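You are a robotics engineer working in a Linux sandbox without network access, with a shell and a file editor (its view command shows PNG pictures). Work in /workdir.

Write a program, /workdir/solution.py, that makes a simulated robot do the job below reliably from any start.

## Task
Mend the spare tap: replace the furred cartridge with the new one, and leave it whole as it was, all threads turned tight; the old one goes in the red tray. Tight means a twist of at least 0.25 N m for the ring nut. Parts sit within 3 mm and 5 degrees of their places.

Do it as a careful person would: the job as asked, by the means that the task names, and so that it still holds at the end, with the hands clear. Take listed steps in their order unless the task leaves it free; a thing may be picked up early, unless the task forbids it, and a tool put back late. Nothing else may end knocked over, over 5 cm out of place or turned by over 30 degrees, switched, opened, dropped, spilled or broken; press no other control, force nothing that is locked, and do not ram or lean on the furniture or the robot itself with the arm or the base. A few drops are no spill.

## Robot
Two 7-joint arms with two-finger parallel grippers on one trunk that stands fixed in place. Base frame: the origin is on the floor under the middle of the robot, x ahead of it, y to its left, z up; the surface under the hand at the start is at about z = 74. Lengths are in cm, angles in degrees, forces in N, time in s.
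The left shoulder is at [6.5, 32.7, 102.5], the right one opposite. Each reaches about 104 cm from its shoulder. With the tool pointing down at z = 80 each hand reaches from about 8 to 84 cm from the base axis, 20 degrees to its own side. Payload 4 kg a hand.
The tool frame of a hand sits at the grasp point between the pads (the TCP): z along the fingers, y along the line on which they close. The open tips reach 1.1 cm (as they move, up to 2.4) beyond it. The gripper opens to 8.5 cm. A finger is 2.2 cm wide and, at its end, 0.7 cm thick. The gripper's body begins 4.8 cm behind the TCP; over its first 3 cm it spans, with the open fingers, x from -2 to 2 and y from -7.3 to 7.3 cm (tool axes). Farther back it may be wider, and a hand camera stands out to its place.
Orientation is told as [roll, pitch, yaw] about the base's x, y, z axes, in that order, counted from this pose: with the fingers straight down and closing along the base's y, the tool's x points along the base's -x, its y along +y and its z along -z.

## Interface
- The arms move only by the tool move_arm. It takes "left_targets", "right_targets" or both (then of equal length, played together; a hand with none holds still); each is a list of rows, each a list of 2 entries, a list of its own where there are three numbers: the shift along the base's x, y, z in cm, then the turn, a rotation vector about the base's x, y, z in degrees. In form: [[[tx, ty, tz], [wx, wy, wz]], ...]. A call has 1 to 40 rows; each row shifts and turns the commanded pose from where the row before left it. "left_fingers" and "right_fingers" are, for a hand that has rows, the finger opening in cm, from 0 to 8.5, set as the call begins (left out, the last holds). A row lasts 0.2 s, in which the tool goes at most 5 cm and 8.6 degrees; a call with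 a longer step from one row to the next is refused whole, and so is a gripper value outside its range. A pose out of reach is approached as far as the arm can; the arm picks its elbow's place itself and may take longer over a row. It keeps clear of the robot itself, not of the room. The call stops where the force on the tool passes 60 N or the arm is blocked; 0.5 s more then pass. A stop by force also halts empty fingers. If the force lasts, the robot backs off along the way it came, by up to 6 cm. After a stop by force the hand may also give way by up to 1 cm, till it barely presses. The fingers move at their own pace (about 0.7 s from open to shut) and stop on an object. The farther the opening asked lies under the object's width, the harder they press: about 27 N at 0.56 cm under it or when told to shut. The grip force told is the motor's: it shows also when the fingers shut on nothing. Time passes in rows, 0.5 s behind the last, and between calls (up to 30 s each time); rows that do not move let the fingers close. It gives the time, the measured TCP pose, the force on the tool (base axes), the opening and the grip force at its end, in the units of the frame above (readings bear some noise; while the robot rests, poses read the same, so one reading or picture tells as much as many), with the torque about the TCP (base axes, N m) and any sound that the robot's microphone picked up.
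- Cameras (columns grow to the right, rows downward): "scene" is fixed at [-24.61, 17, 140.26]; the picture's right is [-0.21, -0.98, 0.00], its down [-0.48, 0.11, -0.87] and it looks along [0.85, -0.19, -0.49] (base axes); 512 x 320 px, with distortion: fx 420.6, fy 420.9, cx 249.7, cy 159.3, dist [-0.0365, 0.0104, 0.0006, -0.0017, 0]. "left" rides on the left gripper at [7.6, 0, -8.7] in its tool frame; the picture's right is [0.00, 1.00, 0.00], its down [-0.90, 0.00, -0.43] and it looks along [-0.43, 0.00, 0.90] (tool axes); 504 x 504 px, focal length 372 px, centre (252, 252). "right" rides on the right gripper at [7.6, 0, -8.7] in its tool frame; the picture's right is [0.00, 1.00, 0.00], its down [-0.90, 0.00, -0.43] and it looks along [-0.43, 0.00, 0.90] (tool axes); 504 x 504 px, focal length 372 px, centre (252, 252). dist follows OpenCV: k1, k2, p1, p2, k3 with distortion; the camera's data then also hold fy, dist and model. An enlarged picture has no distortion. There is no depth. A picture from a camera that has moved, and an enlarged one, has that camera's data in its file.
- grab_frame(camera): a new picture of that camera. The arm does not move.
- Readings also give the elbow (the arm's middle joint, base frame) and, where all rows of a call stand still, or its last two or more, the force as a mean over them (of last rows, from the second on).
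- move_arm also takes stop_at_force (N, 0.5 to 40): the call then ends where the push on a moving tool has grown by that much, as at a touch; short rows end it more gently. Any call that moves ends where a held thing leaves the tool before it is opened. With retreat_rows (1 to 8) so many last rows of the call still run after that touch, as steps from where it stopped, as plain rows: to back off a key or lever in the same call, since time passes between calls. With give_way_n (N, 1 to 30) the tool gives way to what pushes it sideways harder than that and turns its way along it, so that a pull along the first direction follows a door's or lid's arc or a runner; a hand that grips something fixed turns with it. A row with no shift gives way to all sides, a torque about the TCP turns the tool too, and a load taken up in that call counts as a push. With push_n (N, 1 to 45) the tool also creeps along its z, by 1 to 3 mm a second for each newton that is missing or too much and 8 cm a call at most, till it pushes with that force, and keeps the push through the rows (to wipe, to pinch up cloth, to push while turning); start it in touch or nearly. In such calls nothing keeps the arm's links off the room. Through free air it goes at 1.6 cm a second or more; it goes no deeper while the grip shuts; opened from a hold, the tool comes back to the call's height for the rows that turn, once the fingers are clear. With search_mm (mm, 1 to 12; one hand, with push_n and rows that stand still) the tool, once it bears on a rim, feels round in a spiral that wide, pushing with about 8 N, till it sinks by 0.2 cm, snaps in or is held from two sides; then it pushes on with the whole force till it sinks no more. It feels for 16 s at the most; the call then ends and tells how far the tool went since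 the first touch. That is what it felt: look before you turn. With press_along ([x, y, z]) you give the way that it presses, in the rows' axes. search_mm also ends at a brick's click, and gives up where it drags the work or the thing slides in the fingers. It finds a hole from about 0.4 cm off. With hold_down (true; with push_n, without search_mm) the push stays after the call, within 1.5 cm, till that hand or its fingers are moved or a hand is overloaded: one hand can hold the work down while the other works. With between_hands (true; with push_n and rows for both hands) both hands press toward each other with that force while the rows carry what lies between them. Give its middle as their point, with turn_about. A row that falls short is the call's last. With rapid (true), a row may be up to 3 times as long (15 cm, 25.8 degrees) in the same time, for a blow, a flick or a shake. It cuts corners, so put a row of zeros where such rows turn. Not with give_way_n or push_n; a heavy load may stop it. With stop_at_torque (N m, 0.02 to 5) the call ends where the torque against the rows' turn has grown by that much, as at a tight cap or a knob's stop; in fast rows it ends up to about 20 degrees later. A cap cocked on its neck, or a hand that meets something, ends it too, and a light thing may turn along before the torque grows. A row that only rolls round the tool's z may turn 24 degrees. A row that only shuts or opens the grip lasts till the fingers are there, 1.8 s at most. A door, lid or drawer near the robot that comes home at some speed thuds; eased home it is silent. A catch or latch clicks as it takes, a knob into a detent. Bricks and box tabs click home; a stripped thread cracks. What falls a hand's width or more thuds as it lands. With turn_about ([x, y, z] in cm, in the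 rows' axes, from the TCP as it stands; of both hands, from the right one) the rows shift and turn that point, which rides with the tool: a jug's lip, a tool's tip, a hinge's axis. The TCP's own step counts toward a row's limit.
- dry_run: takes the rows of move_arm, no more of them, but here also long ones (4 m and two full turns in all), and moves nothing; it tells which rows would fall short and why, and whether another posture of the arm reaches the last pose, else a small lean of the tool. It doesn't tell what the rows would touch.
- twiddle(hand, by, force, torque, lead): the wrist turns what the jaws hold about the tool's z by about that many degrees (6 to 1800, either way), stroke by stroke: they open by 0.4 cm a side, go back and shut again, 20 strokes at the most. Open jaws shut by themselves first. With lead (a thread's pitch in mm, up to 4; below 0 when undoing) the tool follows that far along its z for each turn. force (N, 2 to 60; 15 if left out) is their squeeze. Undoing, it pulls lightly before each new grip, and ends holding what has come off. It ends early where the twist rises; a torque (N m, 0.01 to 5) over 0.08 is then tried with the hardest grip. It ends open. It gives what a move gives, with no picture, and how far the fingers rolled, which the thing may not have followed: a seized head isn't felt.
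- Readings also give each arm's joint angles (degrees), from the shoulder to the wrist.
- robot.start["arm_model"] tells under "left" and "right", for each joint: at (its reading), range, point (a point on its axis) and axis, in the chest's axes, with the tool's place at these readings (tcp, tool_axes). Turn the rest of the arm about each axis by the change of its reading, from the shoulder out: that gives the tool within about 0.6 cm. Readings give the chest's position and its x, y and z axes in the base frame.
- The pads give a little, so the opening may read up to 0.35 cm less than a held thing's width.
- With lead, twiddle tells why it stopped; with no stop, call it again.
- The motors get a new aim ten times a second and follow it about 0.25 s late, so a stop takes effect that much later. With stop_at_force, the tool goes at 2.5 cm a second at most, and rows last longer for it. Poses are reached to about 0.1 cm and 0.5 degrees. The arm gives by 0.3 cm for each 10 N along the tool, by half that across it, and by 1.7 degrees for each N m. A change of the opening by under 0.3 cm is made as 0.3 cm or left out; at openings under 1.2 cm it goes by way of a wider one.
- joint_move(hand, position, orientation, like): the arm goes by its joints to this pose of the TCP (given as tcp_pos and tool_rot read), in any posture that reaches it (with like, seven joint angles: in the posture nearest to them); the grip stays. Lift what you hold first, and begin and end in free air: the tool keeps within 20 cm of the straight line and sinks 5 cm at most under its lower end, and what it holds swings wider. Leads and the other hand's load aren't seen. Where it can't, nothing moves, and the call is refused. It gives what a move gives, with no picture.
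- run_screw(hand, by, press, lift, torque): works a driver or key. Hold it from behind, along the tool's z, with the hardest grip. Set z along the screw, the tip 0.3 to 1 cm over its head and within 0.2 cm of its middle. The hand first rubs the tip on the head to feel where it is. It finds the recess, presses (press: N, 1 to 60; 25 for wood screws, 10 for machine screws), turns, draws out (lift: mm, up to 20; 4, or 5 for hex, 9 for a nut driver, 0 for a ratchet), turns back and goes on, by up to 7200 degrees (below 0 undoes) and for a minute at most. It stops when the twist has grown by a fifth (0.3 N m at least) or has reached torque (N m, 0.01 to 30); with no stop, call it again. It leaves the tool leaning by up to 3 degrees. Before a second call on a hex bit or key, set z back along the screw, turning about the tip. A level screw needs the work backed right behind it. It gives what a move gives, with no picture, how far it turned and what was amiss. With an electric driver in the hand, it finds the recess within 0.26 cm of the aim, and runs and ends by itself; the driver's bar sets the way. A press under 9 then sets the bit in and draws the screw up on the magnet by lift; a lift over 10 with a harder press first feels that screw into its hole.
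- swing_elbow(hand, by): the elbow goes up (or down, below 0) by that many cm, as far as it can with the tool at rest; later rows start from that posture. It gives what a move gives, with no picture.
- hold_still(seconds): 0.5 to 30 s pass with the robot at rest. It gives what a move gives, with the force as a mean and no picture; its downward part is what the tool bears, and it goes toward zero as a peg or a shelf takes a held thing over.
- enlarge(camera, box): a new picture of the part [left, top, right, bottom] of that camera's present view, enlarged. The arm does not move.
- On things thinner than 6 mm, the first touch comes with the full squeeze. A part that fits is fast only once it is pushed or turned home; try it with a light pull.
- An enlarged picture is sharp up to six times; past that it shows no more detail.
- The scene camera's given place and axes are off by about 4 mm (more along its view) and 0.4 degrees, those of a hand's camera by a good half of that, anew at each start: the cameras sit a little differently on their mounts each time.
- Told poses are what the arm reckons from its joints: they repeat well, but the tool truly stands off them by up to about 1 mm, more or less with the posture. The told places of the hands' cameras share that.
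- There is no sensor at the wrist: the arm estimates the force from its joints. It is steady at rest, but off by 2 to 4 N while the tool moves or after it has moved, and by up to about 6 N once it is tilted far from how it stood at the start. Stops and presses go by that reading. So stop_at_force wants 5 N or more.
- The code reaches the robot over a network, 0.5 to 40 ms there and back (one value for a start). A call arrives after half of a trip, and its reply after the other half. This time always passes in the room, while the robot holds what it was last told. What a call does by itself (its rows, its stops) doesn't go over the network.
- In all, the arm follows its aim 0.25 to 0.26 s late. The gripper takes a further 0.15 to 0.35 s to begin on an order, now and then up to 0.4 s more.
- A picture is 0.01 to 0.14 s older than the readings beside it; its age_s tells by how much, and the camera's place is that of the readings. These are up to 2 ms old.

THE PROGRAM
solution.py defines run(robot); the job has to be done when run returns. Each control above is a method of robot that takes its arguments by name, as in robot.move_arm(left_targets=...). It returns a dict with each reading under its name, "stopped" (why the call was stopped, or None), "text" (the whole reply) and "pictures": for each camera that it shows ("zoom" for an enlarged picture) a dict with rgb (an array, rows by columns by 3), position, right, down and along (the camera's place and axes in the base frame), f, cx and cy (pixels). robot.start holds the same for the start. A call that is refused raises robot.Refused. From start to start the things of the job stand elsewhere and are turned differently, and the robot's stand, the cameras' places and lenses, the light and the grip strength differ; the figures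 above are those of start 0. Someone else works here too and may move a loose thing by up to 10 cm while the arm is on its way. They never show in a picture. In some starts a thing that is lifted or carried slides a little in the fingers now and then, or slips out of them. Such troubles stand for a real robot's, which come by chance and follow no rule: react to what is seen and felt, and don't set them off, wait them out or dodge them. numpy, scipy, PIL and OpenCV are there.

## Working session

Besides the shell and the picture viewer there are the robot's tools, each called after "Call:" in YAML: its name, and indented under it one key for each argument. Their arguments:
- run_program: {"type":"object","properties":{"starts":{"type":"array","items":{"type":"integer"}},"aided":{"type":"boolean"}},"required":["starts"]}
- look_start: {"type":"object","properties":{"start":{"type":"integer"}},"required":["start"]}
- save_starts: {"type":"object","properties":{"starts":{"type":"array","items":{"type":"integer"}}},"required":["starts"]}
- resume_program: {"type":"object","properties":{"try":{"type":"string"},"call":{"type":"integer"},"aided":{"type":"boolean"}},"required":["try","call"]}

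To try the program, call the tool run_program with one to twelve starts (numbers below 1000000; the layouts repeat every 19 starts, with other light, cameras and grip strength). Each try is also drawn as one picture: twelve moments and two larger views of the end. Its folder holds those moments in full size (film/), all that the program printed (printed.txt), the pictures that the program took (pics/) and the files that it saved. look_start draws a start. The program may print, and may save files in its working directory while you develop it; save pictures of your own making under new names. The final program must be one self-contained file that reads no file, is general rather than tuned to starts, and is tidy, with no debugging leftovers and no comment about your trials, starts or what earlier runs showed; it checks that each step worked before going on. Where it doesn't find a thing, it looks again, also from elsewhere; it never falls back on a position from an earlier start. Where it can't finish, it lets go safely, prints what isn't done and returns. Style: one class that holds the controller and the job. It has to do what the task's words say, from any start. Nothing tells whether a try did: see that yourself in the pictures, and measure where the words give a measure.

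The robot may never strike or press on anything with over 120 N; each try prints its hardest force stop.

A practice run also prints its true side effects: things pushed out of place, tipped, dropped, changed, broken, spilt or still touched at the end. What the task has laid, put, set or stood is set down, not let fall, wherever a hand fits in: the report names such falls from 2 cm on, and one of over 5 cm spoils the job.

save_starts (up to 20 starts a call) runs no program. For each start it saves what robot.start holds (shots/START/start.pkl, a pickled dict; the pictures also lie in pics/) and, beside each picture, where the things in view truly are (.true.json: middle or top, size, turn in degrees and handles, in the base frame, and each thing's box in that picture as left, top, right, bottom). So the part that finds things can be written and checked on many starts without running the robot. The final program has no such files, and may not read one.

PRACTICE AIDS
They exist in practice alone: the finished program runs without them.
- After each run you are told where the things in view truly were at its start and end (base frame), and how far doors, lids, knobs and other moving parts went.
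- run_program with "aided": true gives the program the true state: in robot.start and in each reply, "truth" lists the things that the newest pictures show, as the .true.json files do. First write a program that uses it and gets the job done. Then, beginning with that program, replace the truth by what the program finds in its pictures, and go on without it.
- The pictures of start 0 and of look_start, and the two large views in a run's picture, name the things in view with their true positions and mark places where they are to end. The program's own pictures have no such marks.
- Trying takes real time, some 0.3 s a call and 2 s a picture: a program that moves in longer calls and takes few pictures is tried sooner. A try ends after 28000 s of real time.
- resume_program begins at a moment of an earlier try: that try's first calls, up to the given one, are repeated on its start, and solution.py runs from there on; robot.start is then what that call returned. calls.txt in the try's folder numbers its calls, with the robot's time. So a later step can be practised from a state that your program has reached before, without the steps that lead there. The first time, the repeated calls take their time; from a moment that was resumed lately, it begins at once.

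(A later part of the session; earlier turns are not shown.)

Call:
run_program:
  starts: [51,45,47,55,56,57,58,59,60,61,62,63]
  aided: true

```text
start 51: the program ran to its end; ended at 766 s after 445 calls; force stops 0; side effects: none; picture: runs/035_start51/film.png
truly, at the start (base frame, cm): new cartridge middle [33.8, -6.6, 77.4], turned -63.0 degrees; ring nut middle [43.9, -7.0, 83.3], turned -45.0 degrees; tap lever middle [41.4, -9.5, 87.4], turned -45.0 degrees; red tray top [56.4, -8.9, 74.4], turned -3.0 degrees; red tray middle [56.4, -8.9, 75.1], turned -3.0 degrees; mixer tap leaflet middle [75.4, 12.4, 87.3], turned -40.0 degrees; blue caramel jar middle [58.8, -26.8, 76.2], turned -45.0 degrees
truly, at the end (base frame, cm): new cartridge middle [43.9, -7.0, 83.8], turned -58.0 degrees; ring nut middle [43.9, -7.0, 83.3], turned 79.0 degrees; tap lever middle [41.4, -9.5, 87.4], turned -45.0 degrees; furred cartridge middle [57.9, -10.5, 77.8], turned -51.0 degrees; red tray top [57.4, -9.4, 74.4], turned -5.0 degrees; striped tea towel middle [48.7, 57.2, 100.8], its own corners [[61.2, 45.9, 88.7], [38.8, 68.1, 87.4], [36.9, 68.0, 89.9], [58.5, 45.8, 88.7]], 6% lying open
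truly, parts that move: brown carton left wall turns from 90 (shut) to 0 (open) degrees: 2 at the start, 2 to 2 on the way, 2 at the end; brown carton left bottom flap turns from 90 (shut) to 0 (open) degrees: 0 at the start, 0 to 0 on the way, 0 at the end; brown carton left top flap turns from 90 (shut) to 0 (open) degrees: 0 at the start, 0 to 0 on the way, 0 at the end; brown carton front bottom flap turns from 90 (shut) to 0 (open) degrees: 0 at the start, 0 to 0 on the way, 0 at the end; brown carton front top flap turns from 90 (shut) to 0 (open) degrees: 0 at the start, 0 to 0 on the way, 0 at the end
 The lever: slip. The lever: slip. The tap is mended. right looks 58 cpu 68 grip 42.4 Ez 100.91 Ey -36.79 6.69  inserts 3 twists 0.12 0.1 0.1 0.11 0.09 0.58 0.91

start 45: the program ran to its end; ended at 528 s after 297 calls; force stops 0; side effects: none; picture: runs/035_start45/film.png
truly, at the start (base frame, cm): new cartridge middle [44.5, 3.3, 77.4], turned 16.0 degrees; ring nut middle [43.9, -7.0, 83.3], turned -45.0 degrees; tap lever middle [41.4, -9.5, 87.4], turned -45.0 degrees; red tray top [33.0, -7.0, 74.4], turned -165.0 degrees; red tray middle [33.0, -7.0, 75.1], turned -165.0 degrees; blue caramel jar middle [58.8, -26.8, 76.2], turned -45.0 degrees; red jam jar middle [65.8, -19.7, 76.2], turned -45.0 degrees; mixer tap leaflet middle [74.9, 11.8, 87.3], turned -43.0 degrees
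truly, at the end (base frame, cm): new cartridge middle [43.9, -7.0, 83.8], turned 15.0 degrees; ring nut middle [43.9, -7.0, 83.3], turned 93.0 degrees; tap lever middle [41.5, -9.5, 87.4], turned -45.0 degrees; furred cartridge middle [33.1, -7.0, 77.8], turned -45.0 degrees; red tray top [33.0, -7.0, 74.4], turned -165.0 degrees; striped tea towel middle [48.7, 57.1, 100.8], its own corners [[61.2, 45.9, 88.7], [38.8, 68.1, 87.4], [36.9, 68.0, 89.9], [58.5, 45.8, 88.7]], 6% lying open
truly, parts that move: brown carton left wall turns from 90 (shut) to 0 (open) degrees: 2 at the start, 2 to 2 on the way, 2 at the end; brown carton left bottom flap turns from 90 (shut) to 0 (open) degrees: 0 at the start, 0 to 0 on the way, 0 at the end; brown carton left top flap turns from 90 (shut) to 0 (open) degrees: 0 at the start, 0 to 0 on the way, 0 at the end; brown carton front bottom flap turns from 90 (shut) to 0 (open) degrees: 0 at the start, 0 to 0 on the way, 0 at the end; brown carton front top flap turns from 90 (shut) to 0 (open) degrees: 0 at the start, 0 to 0 on the way, 0 at the end; brown carton back bottom flap turns from 90 (shut) to 0 (open) degrees: 0 at the start, 0 to 0 on the way, 0 at the end; brown carton back wall turns from 90 (shut) to 0 (open) degrees: 178 at the start, 178 to 178 on the way, 178 at the end
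 The tap is mended. right looks 35 cpu 28 grip 35.3 Ez 126.1 Ey -46.5 0.3  inserts 3 twists 0.21 0.06 0.03 0.13 0.21 0.62 0.45

start 47: the program ran to its end; ended at 541 s after 300 calls; force stops 0; side effects: none; picture: runs/035_start47/film.png
truly, at the start (base frame, cm): new cartridge middle [60.3, -3.7, 77.4], turned 85.0 degrees; ring nut middle [46.0, -3.9, 83.3], turned 0.0 degrees; tap lever middle [46.0, -7.4, 87.4], turned 0.0 degrees; red tray top [43.3, 4.8, 74.4], turned -176.0 degrees; mixer tap leaflet middle [53.7, 24.8, 87.3], turned -8.0 degrees; red tray middle [43.3, 4.8, 75.1], turned -176.0 degrees
truly, at the end (base frame, cm): new cartridge middle [46.1, -3.9, 83.8], turned 86.0 degrees; ring nut middle [46.0, -3.9, 83.3], turned 97.0 degrees; tap lever middle [46.0, -7.4, 87.4], turned 0.0 degrees; furred cartridge middle [43.5, 4.8, 77.8], turned -1.0 degrees; red tray top [43.4, 4.8, 74.4], turned -176.0 degrees; striped tea towel middle [4.0, 44.8, 100.8], its own corners [[20.8, 45.8, 88.7], [-10.7, 45.5, 87.4], [-12.0, 44.2, 89.9], [18.9, 43.7, 88.7]], 6% lying open; mixer tap leaflet middle [53.7, 24.8, 87.3], turned -8.0 degrees
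truly, parts that move: brown carton left wall turns from 90 (shut) to 0 (open) degrees: 2 at the start, 2 to 2 on the way, 2 at the end; brown carton left bottom flap turns from 90 (shut) to 0 (open) degrees: 0 at the start, 0 to 0 on the way, 0 at the end; brown carton left top flap turns from 90 (shut) to 0 (open) degrees: 0 at the start, 0 to 0 on the way, 0 at the end; brown carton front bottom flap turns from 90 (shut) to 0 (open) degrees: 0 at the start, 0 to 0 on the way, 0 at the end; brown carton front top flap turns from 90 (shut) to 0 (open) degrees: 0 at the start, 0 to 0 on the way, 0 at the end; brown carton back bottom flap turns from 90 (shut) to 0 (open) degrees: 0 at the start, 0 to 0 on the way, 0 at the end; brown carton back wall turns from 90 (shut) to 0 (open) degrees: 178 at the start, 178 to 178 on the way, 178 at the end
 The tap is mended. right looks 35 cpu 34 grip 32.5 Ez 122.6 Ey -36.7 -0.01  inserts 3 twists 0.07 0.22 -0.03 0.29 0.12 0.6 0.56

start 55: the program ran to its end; ended at 1018 s after 547 calls; force stops 0; side effects: none; picture: runs/035_start55/film.png
truly, at the start (base frame, cm): new cartridge middle [37.6, 0.3, 77.4], turned -169.0 degrees; ring nut middle [51.0, 0.1, 83.3], turned -45.0 degrees; tap lever middle [48.5, -2.4, 87.4], turned -45.0 degrees; red tray top [63.8, -6.0, 74.4], turned 128.0 degrees; blue caramel jar middle [65.8, -19.7, 76.2], turned -45.0 degrees; red tray middle [63.8, -6.0, 75.1], turned 128.0 degrees
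truly, at the end (base frame, cm): new cartridge middle [50.9, 0.1, 83.8], turned -175.0 degrees; ring nut middle [51.0, 0.1, 83.3], turned 89.0 degrees; tap lever middle [56.6, 6.4, 75.6], turned -31.0 degrees; furred cartridge middle [64.0, -6.0, 77.8], turned -46.0 degrees; red tray top [63.8, -6.0, 74.4], turned 128.0 degrees; striped tea towel middle [55.7, 64.2, 100.8], its own corners [[68.3, 53.0, 88.7], [45.9, 75.1, 87.4], [44.0, 75.1, 89.9], [65.5, 52.8, 88.7]], 6% lying open
truly, parts that move: brown carton left wall turns from 90 (shut) to 0 (open) degrees: 2 at the start, 2 to 2 on the way, 2 at the end; brown carton left bottom flap turns from 90 (shut) to 0 (open) degrees: 0 at the start, 0 to 0 on the way, 0 at the end; brown carton left top flap turns from 90 (shut) to 0 (open) degrees: 0 at the start, 0 to 0 on the way, 0 at the end; brown carton front bottom flap turns from 90 (shut) to 0 (open) degrees: 0 at the start, 0 to 0 on the way, 0 at the end; brown carton front top flap turns from 90 (shut) to 0 (open) degrees: 0 at the start, 0 to 0 on the way, 0 at the end; brown carton back wall turns from 90 (shut) to 0 (open) degrees: 178 at the start, 178 to 178 on the way, 178 at the end; brown carton back bottom flap turns from 90 (shut) to 0 (open) degrees: 0 at the start, 0 to 0 on the way, 0 at the end
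 The lever: slip. The lever: it is no longer where it was seen. The lever: the way is blocked. The lever: the way is blocked. The lever: slip. The lever: it is no longer where it was seen. The lever: the way is blocked. The lever: it is no longer where it was seen. The lever: it is no longer where it was seen. The lever: slip. Stopped: the lever could not be brought to its place. right looks 77 cpu 177 grip 36.6 Ez 97.38 Ey -51.5 4.38  inserts 2 twists 0.1 0.08 -0.05 0.28 0.27 0.91 0.81

start 56: the program ran to its end; ended at 514 s after 298 calls; force stops 0; side effects: none; picture: runs/035_start56/film.png
truly, at the start (base frame, cm): new cartridge middle [44.4, -10.0, 77.4], turned -149.0 degrees; ring nut middle [43.9, 0.1, 83.3], turned -45.0 degrees; tap lever middle [41.4, -2.4, 87.4], turned -45.0 degrees; red tray top [54.8, -3.3, 74.4], turned -127.0 degrees; mixer tap leaflet middle [72.1, 16.4, 87.3], turned -40.0 degrees
truly, at the end (base frame, cm): new cartridge middle [43.9, 0.1, 83.8], turned -154.0 degrees; ring nut middle [43.9, 0.1, 83.3], turned 109.0 degrees; tap lever middle [41.4, -2.4, 87.4], turned -45.0 degrees; furred cartridge middle [54.8, -3.2, 77.8], turned -57.0 degrees; red tray top [54.8, -3.3, 74.4], turned -127.0 degrees; striped tea towel middle [48.7, 64.2, 100.8], its own corners [[61.2, 53.0, 88.7], [38.8, 75.1, 87.4], [36.9, 75.1, 89.9], [58.5, 52.8, 88.7]], 6% lying open
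truly, parts that move: brown carton left wall turns from 90 (shut) to 0 (open) degrees: 2 at the start, 2 to 2 on the way, 2 at the end; brown carton left bottom flap turns from 90 (shut) to 0 (open) degrees: 0 at the start, 0 to 0 on the way, 0 at the end; brown carton left top flap turns from 90 (shut) to 0 (open) degrees: 0 at the start, 0 to 0 on the way, 0 at the end; brown carton front bottom flap turns from 90 (shut) to 0 (open) degrees: 0 at the start, 0 to 0 on the way, 0 at the end; brown carton front top flap turns from 90 (shut) to 0 (open) degrees: 0 at the start, 0 to 0 on the way, 0 at the end
 The tap is mended. right looks 35 cpu 23 grip 33.8 Ez 124.39 Ey -37.41 2.11  inserts 3 twists 0.07 0.04 0.15 -0.03 0.05 0.62 0.64

start 57: the program ran to its end; ended at 547 s after 304 calls; force stops 0; side effects: none; picture: runs/035_start57/film.png
truly, at the start (base frame, cm): new cartridge middle [57.6, 15.6, 77.4], turned -46.0 degrees; ring nut middle [47.4, 3.6, 83.3], turned -45.0 degrees; tap lever middle [45.0, 1.1, 87.4], turned -45.0 degrees; red tray top [65.8, 7.8, 74.4], turned -45.0 degrees
truly, at the end (base frame, cm): ring nut middle [47.4, 3.6, 83.3], turned 90.0 degrees; tap lever middle [45.0, 1.1, 87.4], turned -45.0 degrees; furred cartridge middle [65.8, 7.9, 77.8], turned -21.0 degrees; red tray top [65.8, 7.8, 74.4], turned -45.0 degrees; striped tea towel middle [52.2, 67.7, 100.8], its own corners [[64.8, 56.5, 88.7], [42.3, 78.7, 87.4], [40.5, 78.6, 89.9], [62.0, 56.4, 88.7]], 6% lying open
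truly, parts that move: brown carton left wall turns from 90 (shut) to 0 (open) degrees: 2 at the start, 2 to 2 on the way, 2 at the end; brown carton left bottom flap turns from 90 (shut) to 0 (open) degrees: 0 at the start, 0 to 0 on the way, 0 at the end; brown carton left top flap turns from 90 (shut) to 0 (open) degrees: 0 at the start, 0 to 0 on the way, 0 at the end; brown carton front bottom flap turns from 90 (shut) to 0 (open) degrees: 0 at the start, 0 to 0 on the way, 0 at the end; brown carton front top flap turns from 90 (shut) to 0 (open) degrees: 0 at the start, 0 to 0 on the way, 0 at the end; brown carton back bottom flap turns from 90 (shut) to 0 (open) degrees: 0 at the start, 0 to 0 on the way, 0 at the end; brown carton back wall turns from 90 (shut) to 0 (open) degrees: 178 at the start, 178 to 178 on the way, 178 at the end
 The ring nut: it is no longer where it was seen. The tap is mended. left looks 38 cpu 39 grip 25.5 Ez 122.0 Ey -0.08 42.61  inserts 3 twists 0.09 0.06 0.12 0.03 0.03 0.45 0.58

start 58: the program ran to its end; ended at 683 s after 353 calls; force stops 0; side effects: none; picture: runs/035_start58/film.png
truly, at the start (base frame, cm): new cartridge middle [63.8, -9.2, 77.4], turned -176.0 degrees; ring nut middle [58.1, 0.1, 83.3], turned -45.0 degrees; tap lever middle [55.6, -2.4, 87.4], turned -45.0 degrees; red tray top [76.4, 4.3, 74.4], turned -45.0 degrees
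truly, at the end (base frame, cm): ring nut middle [58.1, 0.1, 83.3], turned 121.0 degrees; tap lever middle [55.6, -2.4, 87.4], turned -44.0 degrees; furred cartridge middle [76.9, 4.0, 77.8], turned -102.0 degrees; red tray top [76.9, 4.0, 74.4], turned -46.0 degrees
truly, parts that move: brown carton left wall turns from 90 (shut) to 0 (open) degrees: 2 at the start, 2 to 2 on the way, 2 at the end; brown carton left bottom flap turns from 90 (shut) to 0 (open) degrees: 0 at the start, 0 to 0 on the way, 0 at the end; brown carton left top flap turns from 90 (shut) to 0 (open) degrees: 0 at the start, 0 to 0 on the way, 0 at the end; brown carton front bottom flap turns from 90 (shut) to 0 (open) degrees: 0 at the start, 0 to 0 on the way, 0 at the end; brown carton front top flap turns from 90 (shut) to 0 (open) degrees: 0 at the start, 0 to 0 on the way, 0 at the end
 The lever: slip. The tap is mended. left looks 46 cpu 95 grip 27.4 Ez 113.9 Ey -3.3 30.11  inserts 3 twists 0.19 0.01 0.08 0.17 0.01 0.68 0.52

start 59: the program ran to its end; ended at 529 s after 298 calls; force stops 0; side effects: none; picture: runs/035_start59/film.png
truly, at the start (base frame, cm): new cartridge middle [57.7, 5.3, 77.4], turned 125.0 degrees; ring nut middle [51.0, 0.1, 83.3], turned -45.0 degrees; tap lever middle [48.5, -2.4, 87.4], turned -45.0 degrees; red tray top [69.4, 4.3, 74.4], turned -45.0 degrees; striped tea towel middle [55.7, 64.2, 100.8], its own corners [[68.3, 53.0, 88.7], [45.9, 75.1, 87.4], [44.0, 75.1, 89.9], [65.5, 52.9, 88.7]], 6% lying open; blue caramel jar middle [65.8, -19.7, 76.2], turned -45.0 degrees; mixer tap leaflet middle [80.7, 17.6, 87.3], turned -50.0 degrees; red tray middle [69.4, 4.3, 75.1], turned -45.0 degrees
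truly, at the end (base frame, cm): ring nut middle [51.0, 0.1, 83.3], turned 2.0 degrees; tap lever middle [48.5, -2.4, 87.4], turned -45.0 degrees; furred cartridge middle [69.4, 4.3, 77.8], turned -6.0 degrees; red tray top [69.4, 4.3, 74.4], turned -45.0 degrees
truly, parts that move: brown carton left wall turns from 90 (shut) to 0 (open) degrees: 2 at the start, 2 to 2 on the way, 2 at the end; brown carton left bottom flap turns from 90 (shut) to 0 (open) degrees: 0 at the start, 0 to 0 on the way, 0 at the end; brown carton left top flap turns from 90 (shut) to 0 (open) degrees: 0 at the start, 0 to 0 on the way, 0 at the end; brown carton front bottom flap turns from 90 (shut) to 0 (open) degrees: 0 at the start, 0 to 0 on the way, 0 at the end; brown carton front top flap turns from 90 (shut) to 0 (open) degrees: 0 at the start, 0 to 0 on the way, 0 at the end
 The tap is mended. left looks 35 cpu 26 grip 27.4 Ez 121.39 Ey -1.91 32.4  inserts 3 twists 0.04 0.01 -0.13 0.06 0.0 0.59 0.74

start 60: the program ran to its end; ended at 532 s after 297 calls; force stops 0; side effects: none; picture: runs/035_start60/film.png
truly, at the start (base frame, cm): new cartridge middle [46.2, 8.7, 77.4], turned -157.0 degrees; ring nut middle [51.0, 0.1, 83.3], turned -45.0 degrees; tap lever middle [48.5, -2.4, 87.4], turned -45.0 degrees; red tray top [69.4, 4.3, 74.4], turned -45.0 degrees; blue caramel jar middle [65.8, -19.7, 76.2], turned -45.0 degrees; red jam jar middle [72.9, -12.7, 76.2], turned -45.0 degrees
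truly, at the end (base frame, cm): ring nut middle [51.0, 0.1, 83.3], turned -13.0 degrees; tap lever middle [48.5, -2.4, 87.4], turned -45.0 degrees; furred cartridge middle [69.4, 4.4, 77.8], turned -65.0 degrees; red tray top [69.4, 4.3, 74.4], turned -45.0 degrees; striped tea towel middle [55.7, 64.2, 100.8], its own corners [[68.3, 53.0, 88.7], [45.9, 75.1, 87.4], [44.0, 75.1, 89.9], [65.5, 52.8, 88.7]], 6% lying open
truly, parts that move: brown carton left wall turns from 90 (shut) to 0 (open) degrees: 2 at the start, 2 to 2 on the way, 2 at the end; brown carton left bottom flap turns from 90 (shut) to 0 (open) degrees: 0 at the start, 0 to 0 on the way, 0 at the end; brown carton left top flap turns from 90 (shut) to 0 (open) degrees: 0 at the start, 0 to 0 on the way, 0 at the end; brown carton front bottom flap turns from 90 (shut) to 0 (open) degrees: 0 at the start, 0 to 0 on the way, 0 at the end; brown carton front top flap turns from 90 (shut) to 0 (open) degrees: 0 at the start, 0 to 0 on the way, 0 at the end
 The tap is mended. left looks 35 cpu 26 grip 38.6 Ez 121.52 Ey -0.1 34.39  inserts 3 twists 0.08 0.05 0.1 0.01 0.22 0.57 0.85

start 61: the program ran to its end; ended at 529 s after 296 calls; force stops 0; side effects: none; picture: runs/035_start61/film.png
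truly, at the start (base frame, cm): new cartridge middle [48.8, -8.4, 77.4], turned -16.0 degrees; ring nut middle [41.0, 1.1, 83.3], turned 0.0 degrees; tap lever middle [41.0, -2.4, 87.4], turned 0.0 degrees; red tray top [50.1, 8.3, 74.4], turned 122.0 degrees; mixer tap leaflet middle [49.4, 35.5, 87.3], turned 2.0 degrees
truly, at the end (base frame, cm): ring nut middle [41.0, 1.1, 83.3], turned 133.0 degrees; tap lever middle [41.0, -2.4, 87.4], turned 0.0 degrees; furred cartridge middle [49.9, 8.3, 77.8], turned 1.0 degrees; red tray top [50.1, 8.3, 74.4], turned 122.0 degrees; striped tea towel middle [-1.0, 49.8, 100.8], its own corners [[15.8, 50.8, 88.7], [-15.7, 50.6, 87.4], [-17.0, 49.2, 89.9], [14.0, 48.7, 88.7]], 6% lying open; mixer tap leaflet middle [49.4, 35.5, 87.3], turned 2.0 degrees
truly, parts that move: brown carton left wall turns from 90 (shut) to 0 (open) degrees: 2 at the start, 2 to 2 on the way, 2 at the end; brown carton left bottom flap turns from 90 (shut) to 0 (open) degrees: 0 at the start, 0 to 0 on the way, 0 at the end; brown carton left top flap turns from 90 (shut) to 0 (open) degrees: 0 at the start, 0 to 0 on the way, 0 at the end; brown carton front bottom flap turns from 90 (shut) to 0 (open) degrees: 0 at the start, 0 to 0 on the way, 0 at the end; brown carton front top flap turns from 90 (shut) to 0 (open) degrees: 0 at the start, 0 to 0 on the way, 0 at the end; brown carton back bottom flap turns from 90 (shut) to 0 (open) degrees: 0 at the start, 0 to 0 on the way, 0 at the end; brown carton back wall turns from 90 (shut) to 0 (open) degrees: 178 at the start, 178 to 178 on the way, 178 at the end
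 The tap is mended. left looks 35 cpu 27 grip 30.4 Ez 124.61 Ey -0.72 31.31  inserts 3 twists 0.0 0.28 0.21 0.05 0.08 0.71 0.7

start 62: the program ran to its end; ended at 206 s after 104 calls; force stops 0; side effects: none; picture: runs/035_start62/film.png
truly, at the start (base frame, cm): new cartridge middle [53.4, -8.0, 77.4], turned -31.0 degrees; ring nut middle [43.9, 0.1, 83.3], turned -45.0 degrees; tap lever middle [41.4, -2.4, 87.4], turned -45.0 degrees; red tray top [62.3, 4.3, 74.4], turned -45.0 degrees; blue caramel jar middle [58.8, -19.7, 76.2], turned -45.0 degrees; red jam jar middle [65.8, -12.7, 76.2], turned -45.0 degrees; mixer tap leaflet middle [73.8, 18.8, 87.3], turned -43.0 degrees
truly, at the end (base frame, cm): new cartridge middle [54.7, -15.2, 77.4], turned -29.0 degrees; ring nut middle [43.9, 0.1, 83.3], turned -45.0 degrees; tap lever middle [47.4, 10.0, 75.3], turned -163.0 degrees; furred cartridge middle [43.9, 0.1, 83.8], turned -45.0 degrees; red tray top [62.3, 4.3, 74.4], turned -45.0 degrees; striped tea towel middle [48.7, 64.2, 100.8], its own corners [[61.2, 53.0, 88.7], [38.8, 75.1, 87.4], [36.9, 75.1, 89.9], [58.5, 52.9, 88.7]], 6% lying open
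truly, parts that move: brown carton left wall turns from 90 (shut) to 0 (open) degrees: 2 at the start, 2 to 2 on the way, 2 at the end; brown carton left bottom flap turns from 90 (shut) to 0 (open) degrees: 0 at the start, 0 to 0 on the way, 0 at the end; brown carton left top flap turns from 90 (shut) to 0 (open) degrees: 0 at the start, 0 to 0 on the way, 0 at the end; brown carton front bottom flap turns from 90 (shut) to 0 (open) degrees: 0 at the start, 0 to 0 on the way, 0 at the end; brown carton front top flap turns from 90 (shut) to 0 (open) degrees: 0 at the start, 0 to 0 on the way, 0 at the end
 The lever: slip. The lever: it is no longer where it was seen. The lever: it is no longer where it was seen. The lever: it found no proper footing. The lever: the grasp does not suit the goal. The lever: the grasp does not suit the goal. The lever: the grasp does not suit the goal. The lever: the grasp does not suit the goal. The lever: the grasp does not suit the goal. The lever: the grasp does not suit the goal. The lever: the grasp does not suit the goal. The lever: the grasp does not suit the goal. The lever: the grasp does not suit the goal. The lever: the grasp does not suit the goal. Stopped: the lever could not be brought to its place. left looks 16 cpu 61 grip 26.4 Ez 112.19 Ey -7.9 35.11  inserts 0 twists

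start 63: the program ran to its end; ended at 546 s after 300 calls; force stops 0; side effects: none; picture: runs/035_start63/film.png
truly, at the start (base frame, cm): new cartridge middle [59.5, 3.6, 77.4], turned -47.0 degrees; ring nut middle [51.0, -7.0, 83.3], turned -45.0 degrees; tap lever middle [48.5, -9.5, 87.4], turned -45.0 degrees; red tray top [63.1, -10.0, 74.4], turned 169.0 degrees; blue caramel jar middle [65.8, -26.8, 76.2], turned -45.0 degrees; red tray middle [63.1, -10.0, 75.1], turned 169.0 degrees; red jam jar middle [72.9, -19.7, 76.2], turned -45.0 degrees; brown carton left bottom flap middle [73.4, -39.0, 74.8], turned to 0.0 degrees (shut 90.0, open 0.0)
truly, at the end (base frame, cm): new cartridge middle [51.0, -7.1, 83.8], turned -52.0 degrees; ring nut middle [51.0, -7.0, 83.3], turned 107.0 degrees; tap lever middle [48.5, -9.5, 87.4], turned -44.0 degrees; furred cartridge middle [63.2, -10.0, 77.8], turned -52.0 degrees; striped tea towel middle [55.7, 57.1, 100.8], its own corners [[68.3, 45.9, 88.7], [45.9, 68.1, 87.4], [44.0, 68.0, 89.9], [65.5, 45.8, 88.7]], 6% lying open
truly, parts that move: brown carton left bottom flap turns from 90 (shut) to 0 (open) degrees: 0 at the start, 0 to 0 on the way, 0 at the end; brown carton left wall turns from 90 (shut) to 0 (open) degrees: 2 at the start, 2 to 2 on the way, 2 at the end; brown carton left top flap turns from 90 (shut) to 0 (open) degrees: 0 at the start, 0 to 0 on the way, 0 at the end; brown carton front bottom flap turns from 90 (shut) to 0 (open) degrees: 0 at the start, 0 to 0 on the way, 0 at the end; brown carton front top flap turns from 90 (shut) to 0 (open) degrees: 0 at the start, 0 to 0 on the way, 0 at the end; brown carton back bottom flap turns from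 90 (shut) to 0 (open) degrees: 0 at the start, 0 to 0 on the way, 0 at the end; brown carton back wall turns from 90 (shut) to 0 (open) degrees: 178 at the start, 178 to 178 on the way, 178 at the end
 The tap is mended. right looks 35 cpu 24 grip 39.2 Ez 120.79 Ey -37.6 -1.38  inserts 3 twists 0.12 0.05 0.08 -0.08 0.16 0.61 0.77
```

```bash
cd /workdir && wc -l src/*.py && cat src/a_head.py && cat dev/build.sh dev/wrap.py dev/ev.sh
```

```text
  290 src/a_head.py
  170 src/b_find.py
  825 src/c_job.py
 1285 total
"""Mends the spare tap: lever off, ring nut off, old cartridge into the red tray,
new cartridge in, ring nut on and tight, lever back on as it pointed before.

Lengths are in cm and angles in degrees. A pose is a 4 x 4 matrix in the base frame. A part's
own frame lies in the middle of its underside, with z along its axis and x along its handle.
"""
from contextlib import suppress
from itertools import product
from types import SimpleNamespace as Record

import cv2
import numpy as np
from scipy.spatial.transform import Rotation

TABLE = 74.0
X, Y, Z = np.eye(3)
SIDE = {"left": 1, "right": -1}


# ---------------------------------------------------------------- poses

def frame(position=(0, 0, 0), turn=(0, 0, 0)):
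    """The pose with this position and this rotation vector."""
    pose = np.eye(4)
    pose[:3, :3] = Rotation.from_rotvec(np.array(turn, float), degrees=True).as_matrix()
    pose[:3, 3] = position
    return pose


def shifted(pose, shift):
    return frame(shift) @ pose


def carried(pose, points):
    return np.asarray(points, float) @ pose[:3, :3].T + pose[:3, 3]


def inverse(pose):
    return np.linalg.inv(pose)


def bearing(vector):
    return float(np.degrees(np.arctan2(vector[1], vector[0])))


def heading(angle):
    return np.array([np.cos(np.radians(angle)), np.sin(np.radians(angle)), 0.0])


def wrapped(angle, period=360):
    return (angle + period / 2) % period - period / 2


def apart(a, b):
    """The level distance between two points."""
    return float(np.hypot(a[0] - b[0], a[1] - b[1]))


def tilt(poses):
    return np.degrees(np.arccos(np.clip(poses[..., 2, 2], -1, 1)))


def turn_between(a, b):
    """The rotation vector that turns pose a into pose b."""
    return Rotation.from_matrix(b[:3, :3] @ a[:3, :3].T).as_rotvec(degrees=True)


# ---------------------------------------------------------------- shapes

def shape(colour, profile=(), bars=()):
    """A turned body, given as its closed (radius, height) profile, with boxes (pose, size) on it."""
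    section = np.zeros((600, 200), np.uint8)
    if profile:
        mirrored = [(-r, z) for r, z in profile]
        for half in (profile, mirrored):
            cv2.fillPoly(section, [np.round((np.array(half) + (0.2, 0.2)) * 50).astype(np.int32)], 1)
    return Record(colour=colour, profile=list(profile), bars=list(bars),
                  section=cv2.erode(section, np.ones((5, 5), np.uint8)) > 0)


CARTRIDGE = [(0, 0), (1.75, 0), (1.75, 4.03), (1.2, 4.03), (1.2, 5.0), (0.48, 5.0), (0.48, 6.76), (0, 6.76)]
SHAPES = {
    "new cartridge": shape("blue", CARTRIDGE),
    "old cartridge": shape("furred", CARTRIDGE),
    "stem": shape("brass", [(0, 5.0), (0.48, 5.0), (0.48, 6.76), (0, 6.76)]),
    "ring nut": shape("brass", [(2.27, 0), (2.55, 0), (2.55, 2.7), (2.3, 3.35), (1.32, 3.35), (1.32, 2.82), (2.27, 2.82)]),
    "lever": shape("steel", [(0.6, 0), (2.1, 0), (2.1, 2.0), (1.96, 2.66), (0, 3.0), (0, 1.8), (0.6, 1.8)],
                   [(frame((5.3, 0, 3.05), -12 * Y), (7.6, 1.55, 0.4))]),
    "tray": shape("red", bars=[(frame((0, 0, 1.1)), (10.0, 8.5, 2.2))]),
    "base": shape("wood", bars=[(frame((0, 0, 0.6)), (8.0, 8.0, 1.2))]),
    "body": shape("steel", [(0, 1.2), (2.75, 1.2), (2.75, 1.6), (2.25, 1.6), (2.25, 7.6), (2.1, 7.6), (2.1, 8.6),
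                           (1.8, 8.6), (1.8, 6.4), (0, 6.4)],
                  [(frame((6.3, 0, 5.45), -14 * Y), (9.6, 1.7, 1.7))]),
}
CORNERS = np.array(list(product((-0.5, 0.5), repeat=3)))


def ring(radius, height, count):
    angle = np.arange(count) * 2 * np.pi / count
    return np.stack([radius * np.cos(angle), radius * np.sin(angle), np.full(count, height)], 1)


def convex_pieces(form):
    """Point sets whose hulls together fill a shape."""
    bands = zip(form.profile, form.profile[1:])
    return ([np.vstack([ring(*a, 28), ring(*b, 28)]) for a, b in bands if a[1] < b[1]]
            + [carried(pose, CORNERS * size) for pose, size in form.bars])


def outline(name):
    return np.vstack(convex_pieces(SHAPES[name]))


def inside(form, points):
    radius = np.hypot(points[..., 0], points[..., 1])
    rows = np.clip(np.round((points[..., 2] + 0.2) * 50), 0, 599).astype(int)
    within = form.section[rows, np.clip(np.round((radius + 0.2) * 50), 0, 199).astype(int)]
    for pose, size in form.bars:
        within = within | (np.abs(carried(inverse(pose), points)) < np.array(size) / 2 - 0.04).all(-1)
    return within


def edges(form, eye):
    """Points and directions along a shape's creases and along its outline as seen from eye."""
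    points, directions = [], []

    def line(a, b):
        count = int(np.linalg.norm(b - a) / 0.2) + 2
        points.append(np.linspace(a, b, count))
        directions.append(np.tile((b - a) / np.linalg.norm(b - a), (count, 1)))

    for (r, z), (r_next, z_next) in zip(form.profile, form.profile[1:] + form.profile[:1]):
        if r > 0:
            points.append(ring(r, z, int(20 + 24 * r)))
            directions.append(np.cross(Z, points[-1]) / r)
        if r == r_next and z < z_next and 0 < r < np.hypot(*eye[:2]):
            for side in (-1, 1):
                rim = r * heading(bearing(eye) + side * np.degrees(np.arccos(r / np.hypot(*eye[:2]))))
                line(rim + z * Z, rim + z_next * Z)
    for pose, size in form.bars:
        corners = carried(pose, CORNERS * size)
        for corner, bit in product(range(8), (1, 2, 4)):
            if not corner & bit:
                line(corners[corner], corners[corner | bit])
    return np.vstack(points), np.vstack(directions)


# ---------------------------------------------------------------- pictures

def project(view, points):
    local = (np.asarray(points) - view.camera[:3, 3]) @ view.camera[:3, :3]
    return view.focal * local[..., :2] / np.maximum(local[..., 2:], 1.0) + view.centre


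def back_project(view, pixel, height):
    """The point at this height that a pixel shows."""
    ray = view.camera[:3, :3] @ np.append((np.asarray(pixel) - view.centre) / view.focal, 1)
    return view.camera[:3, 3] + ray * (height - view.camera[2, 3]) / min(ray[2], -0.05)


def covered(view, pieces):
    """The pixels that these convex point sets cover."""
    mask = np.zeros(view.size, np.uint8)
    for points in pieces:
        pixels = np.round(np.clip(project(view, points), -3000, 3000) * 8).astype(np.int32)
        cv2.fillConvexPoly(mask, cv2.convexHull(pixels), 1, shift=3)
    return mask > 0


def silhouette(view, things):
    return covered(view, [carried(pose, piece) for name, pose in things for piece in convex_pieces(SHAPES[name])])


def grown(mask, pixels):
    return cv2.dilate(mask.astype(np.uint8), cv2.getStructuringElement(cv2.MORPH_ELLIPSE, (2 * pixels + 1,) * 2)) > 0


def sampled(image, pixels):
    """The image's values at an array (rows, columns, 2) of places; zero outside it."""
    return cv2.remap(image, pixels.astype(np.float32), None, cv2.INTER_LINEAR, borderMode=cv2.BORDER_CONSTANT)


def edge_tensor(rgb):
    level = cv2.GaussianBlur(np.log(rgb.astype(np.float32) + 20), (0, 0), 0.9)
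    across, down = (cv2.Scharr(level, -1, *order, scale=1 / 32) for order in ((1, 0), (0, 1)))
    return np.dstack([(across * across).sum(2), (across * down).sum(2), (down * down).sum(2)])


def with_sheen(green, pale, tensor):
    """Adds to the green pixels the paler ones that join them without an edge between."""
    smooth = pale & (tensor[..., 0] + tensor[..., 2] < 0.045 ** 2)
    _, patches = cv2.connectedComponents(smooth.astype(np.uint8), connectivity=4)
    greenness = np.bincount(patches.ravel(), green.ravel()) / np.maximum(np.bincount(patches.ravel()), 1)
    return green | (smooth & (greenness[patches] > 0.3))


def colour_masks(rgb, tensor):
    """Sorts the pixels by colour, with the green of the table as the reference for the light's cast."""
    level = np.log(cv2.GaussianBlur(rgb.astype(np.float32), (0, 0), 1.0) + 8)
    red, blue = level[..., 0] - level[..., 1], level[..., 2] - level[..., 1]
    green = (red < -0.22) & (blue > -0.35) & (blue < 0.15) & (level[..., 1] > 4)
    enough = green.mean() > 0.03
    red = red - (np.median(red[green]) if enough else -0.36)
    blue = blue - (np.median(blue[green]) if enough else -0.06)
    pale = (red < 0.24) & (blue > -0.2) & (blue < 0.11) & (level[..., 1] > 3.7)
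    return {"table": with_sheen(pale & (red < 0.11), pale, tensor),
            "blue": (blue > 0.35) & (red < 0.15),
            "brass": (blue < -0.5) & (red < 0.8),
            "wood": (blue < -0.15) & (red > 0.25) & (red < 0.8),
            "red": red > 0.85,
            "steel": (red > 0.11) & (red < 0.6) & (blue > -0.1) & (blue < 0.35),
            "furred": (red > 0.11) & (red < 0.6) & (blue > -0.18) & (blue < 0.1)}


def backdrop(view, free):
    """The areas, such as floor and leaflets, that are too broad to be a part and cannot bear one."""
    plain = free & ~(view.masks["table"] | view.masks["wood"] | view.masks["red"])
    radius = int(4.5 * view.focal / (view.camera[2, 3] - TABLE))
    disc = cv2.getStructuringElement(cv2.MORPH_ELLIPSE, (2 * radius + 1,) * 2).astype(np.float32)
    filled, seen = (cv2.filter2D(mask.astype(np.float32), -1, disc / disc.sum()) for mask in (plain, free))
    outside = (filled < 0.92 * seen) | (seen < 0.4)
    return plain & (cv2.distanceTransform(outside.astype(np.uint8), cv2.DIST_L2, 5) < radius)


def visible_edges(view, things, others=()):
    """The edge points of these things that the camera sees, with their normals in the picture."""
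    eye = view.camera[:3, 3]
    found = [(pose, *edges(SHAPES[name], carried(inverse(pose), eye))) for name, pose in things]
    points = np.vstack([carried(pose, local) for pose, local, _ in found])
    directions = np.vstack([along @ pose[:3, :3].T for pose, _, along in found])
    rays = (eye - points) / np.linalg.norm(eye - points, axis=1, keepdims=True)
    steps = points[:, None] + rays[:, None] * (np.linspace(0.25, 3.7, 36) ** 2)[:, None]
    pixels = project(view, points)
    seen = sampled(view.clear, pixels[None])[0] > 0.99
    for name, pose in [*things, *others]:
        seen &= ~inside(SHAPES[name], carried(inverse(pose), steps)).any(1)
    tangents = (project(view, points + 0.01 * directions) - pixels)[seen]
    normals = tangents[:, ::-1] * (1, -1) / (np.linalg.norm(tangents, axis=1, keepdims=True) + 1e-9)
    return points[seen], normals


def edge_support(view, points, normals):
    """For each row of points: how well the picture bears out edges there, from 0 to 1."""
    xx, xy, yy = np.moveaxis(sampled(view.tensor, project(view, points)), -1, 0)
    normal = xx * normals[:, 0] ** 2 + 2 * xy * normals[:, 0] * normals[:, 1] + yy * normals[:, 1] ** 2
    strength = np.sqrt(np.maximum(normal - 4 * (xx + yy - normal), 0))
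    return (strength / (strength + 0.04)).mean(1)


def fit_edges(view, things, shifts, turns=(), others=(), rounds=4):
    """Moves things as one, by up to the given shifts and rotation vectors, onto the picture's edges.

    Returns the first thing's new pose and the support that the picture gives it.
    """
    moves = np.array([[*s, 0, 0, 0] for s in shifts] + [[0, 0, 0, *t] for t in turns], float)
    support, span = 0.0, 1.0
    for _ in range(rounds):
        points, normals = visible_edges(view, things, others)
        if len(points) < 30:
            return things[0][1], 0.0
        origin = carried(things[0][1], 2 * Z)
        effects = moves[:, None, :3] + np.cross(np.radians(moves[:, None, 3:]), points - origin)
        reaches = [np.abs(((project(view, points + e) - project(view, points)) * normals).sum(1)).mean() for e in effects]
        counts = np.clip(np.ceil(np.array(reaches) * span / 1.2), 2, 0.5 * 9000 ** (1 / len(moves))).astype(int)
        amounts = span * np.array(list(product(*[np.linspace(-1, 1, 2 * n + 1) for n in counts])))
        scores = np.concatenate([edge_support(view, points + np.tensordot(part, effects, 1), normals)
                                 for part in np.array_split(amounts, len(amounts) // 1000 + 1)])
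        move, support = amounts[scores.argmax()] @ moves, float(scores.max())
        change = frame(origin + move[:3], move[3:]) @ frame(-origin)
        things = [(name, change @ pose) for name, pose in things]
        span *= min(0.45, 1.6 / counts.min())
    return things[0][1], support


def fit_freely(view, name, pose, others):
    """Fits a part that may lean any way, from coarse edges to fine. Returns its pose and support."""
    scales = [(Record(**{**vars(view), "tensor": cv2.GaussianBlur(view.tensor, (0, 0), blur)}), span)
              for blur, span in ((3.0, 1.0), (1.5, 0.4))]

    def refined(start, image, span, rounds):
        turns = start[:3, :3].T[:3 if SHAPES[name].bars else 2]
        return fit_edges(image, [(name, start)], span * (view.camera[:3, :3] * (1.0, 1.0, 1.5)).T, 16 * span * turns, others, rounds)

    trials = []
    for lean in [0 * X] + [28 * heading(angle) for angle in range(0, 360, 60)]:
        trial = pose @ frame(2 * Z, lean) @ frame(-2 * Z)
        for image, span in scales:
            trial, _ = refined(trial, image, span, 1)
        trials.append(refined(trial, view, 0.2, 1))
    return refined(max(trials, key=lambda trial: trial[1])[0], view, 0.25, 3)
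#!/bin/bash
cd /workdir; cat src/a_head.py src/b_find.py src/c_job.py > solution.py
python3 - "$@" <<'P'
import sys
w=open('dev/wrap.py').read()
open('solution.py','a').write(w.replace('#EXTRA',open(sys.argv[1]).read() if len(sys.argv)>1 else ''))
P
python3 -c "import solution" ; rm -rf __pycache__


# ===== development wrapper (logging only) =====
import pickle, contextlib, traceback, sys, time
np.set_printoptions(suppress=True)
TN={'lever':'tap lever','ring nut':'ring nut','old cartridge':'old cartridge','new cartridge':'new cartridge','tray':'red tray'}
MID={'lever':(3.5,0,2.05),'ring nut':(0,0,1.65),'old cartridge':(0,0,3.4),'new cartridge':(0,0,3.4),'tray':(0,0,0.4)}
class Dev(TapMender):
    def __init__(s,robot):
        s.tr={}; s.n=0; s.nl=0; s.E=[]; s.G=0; s.seen(robot.start); super().__init__(robot)
    def seen(s,r):
        for t in r.get('truth',[]):
            if t['name']=='red tray' and 'top' not in t: continue
            n=t['name']
            if 'cartridge' in n and n!='new cartridge': n='old cartridge'
            s.tr[n]=t
    def call(s,control,**k):
        ok=super().call(control,**k); r=s.reading; s.seen(r); s.n+=1; h=s.hand
        who=[f.name for f in traceback.extract_stack()[:-1] if f.name not in('call','move','run','mend','<module>','bring','<genexpr>','look')][-2:]
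        ex=[l[:150] for l in r['text'].split('\n') if not l.startswith(('t:','left_','right_','chest')) and 'joints allow' not in l and 'so far' not in l and l.strip()]
        s.E.append(r[h+'_elbow']); s.G=max(s.G,r[h+'_gripper_force'])
        if control!='grab_frame':
            print(f"{s.n:3d} {r['t']:6.1f} {'/'.join(who):24s} {h[0]}",r[h+'_tcp_pos'],r[h+'_tool_rot'],'F',r[h+'_wrist_force'],'Mz',r[h+'_moment'][2],'g',r[h+'_finger_gap'],'J',[round(x) for x in r[h+'_joint angles'][4:]],'E',[round(x) for x in r[h+'_elbow']], ('>> '+' | '.join(ex)) if ex else '')
        return ok
    def make_view(s,p,hand):
        v=super().make_view(p,hand); s.nl+=1
        who=[f.name for f in traceback.extract_stack()[:-1] if f.name not in('look','run','mend','<module>','bring','recognise')][-1]
        cv2.imwrite(f'v{s.nl:02d}.png',np.asarray(p['rgb'])[...,::-1])
        pickle.dump(dict(pic={k:x for k,x in p.items() if k!='rgb'},hand=hand,r={k:x for k,x in s.reading.items() if k not in('pictures','arm_model')},truth=dict(s.tr),places=dict(s.places),tap=s.tap,held=s.held,grip=s.grip,mount=s.mounts[hand],who=who,ground=np.packbits(s.ground)),open(f'v{s.nl:02d}.pkl','wb'))
        print(f'    v{s.nl:02d} {who}')
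        return v
    def err(s,name,pose):
        t=s.tr.get(TN[name]); c=carried(pose,MID[name]); o=f'v{s.nl} at {np.round(pose[:3,3],1)} tilt {tilt(pose):.0f}'
        if t is None: return o
        return o+f" err {np.round(c-np.array(t.get('centre',t.get('top'))),2)}"+(f" eyaw {wrapped(bearing(pose[:,0])+90-t['yaw']):.1f}" if name=='lever' else '')+(f" ttilt {t['tilt']}" if t.get('tilt') else '')
    def note(s,kind,*a):
        if kind=='grip': print('  #',kind,a[0],s.err(a[0],a[1]),np.round(a[2:],2), 'in tool %s'%np.round(carried(inverse(s.tool()),a[1][:3,3]),2))
        elif kind=='find':
            t=s.tr.get(TN[a[0]],{})
            print('  #',kind,a[0],*([None,f'v{s.nl}',t.get('centre'),t.get('tilt')] if not a[1] else [s.err(a[0],a[1].pose),'c %.2f s %.2f v %.2f'%(a[1].colour,a[1].support,a[1].sight)]))
        else: print('  #',kind,*[np.round(x,2) if isinstance(x,float) else x for x in a],*(['nut',s.tr['ring nut']['centre'][2],s.tr['ring nut']['yaw']] if kind=='stroke' and 'ring nut' in s.tr else []))
    def solve_sightings(s):
        super().solve_sightings(); m=inverse(s.told_mounts[s.hand])@s.mounts[s.hand]
        res=[np.round(carried(c@m,p)-carried(s.tap,11*Z),2).tolist() for c,p,_ in s.sightings]
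        if len(res)>2: print('  # tap',np.round(s.tap[:2,3],2),'yaws',[round(y,1) for *_,y in s.sightings],'mount',np.round(m[:3,3],2),'res',res,'true',s.tr.get('ring nut',{}).get('centre'))
Job=Dev
#EXTRA
def run(robot):
    with open('log.txt','w') as f, contextlib.redirect_stdout(f):
        d=Job(robot); t=time.process_time(); msg=''
        try: d.mend()
        except Exception as e: traceback.print_exc(file=f); msg='CRASH '+repr(e)
    log=open('log.txt').read().split('\n')
    print(msg,' '.join(l.replace('; trying again','').replace('it slipped out of the fingers','slip').split(' Not done')[0] for l in log if l.startswith(('The ','Stopped','DROP'))),d.hand,'looks',d.nl,'cpu %.0f'%(time.process_time()-t),'grip',d.G,'Ez',min(e[2] for e in d.E),'Ey',min(e[1] for e in d.E[8:]),max(e[1] for e in d.E[8:]),'LEANT'*any('leant' in l for l in log),'inserts',sum('# insert' in l for l in log),'twists',*[l.split()[2] for l in log if '# prove' in l])
#!/bin/bash
grep -E '#|>>|The |DROP|Stopped' runs/$1/log.txt | grep -vE '# (stroke|pull|prove|tap)|torque grew|lower/rise' | sed -E 's/ F \[[^]]*\] Mz [-0-9.]*//; s/left hand out of reach.*/OOR/; s/right hand out of reach.*/OOR/; s/the force on the tool changed.*/FORCE/; s/; trying again//; s/ +/ /g' | cut -c1-170
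```

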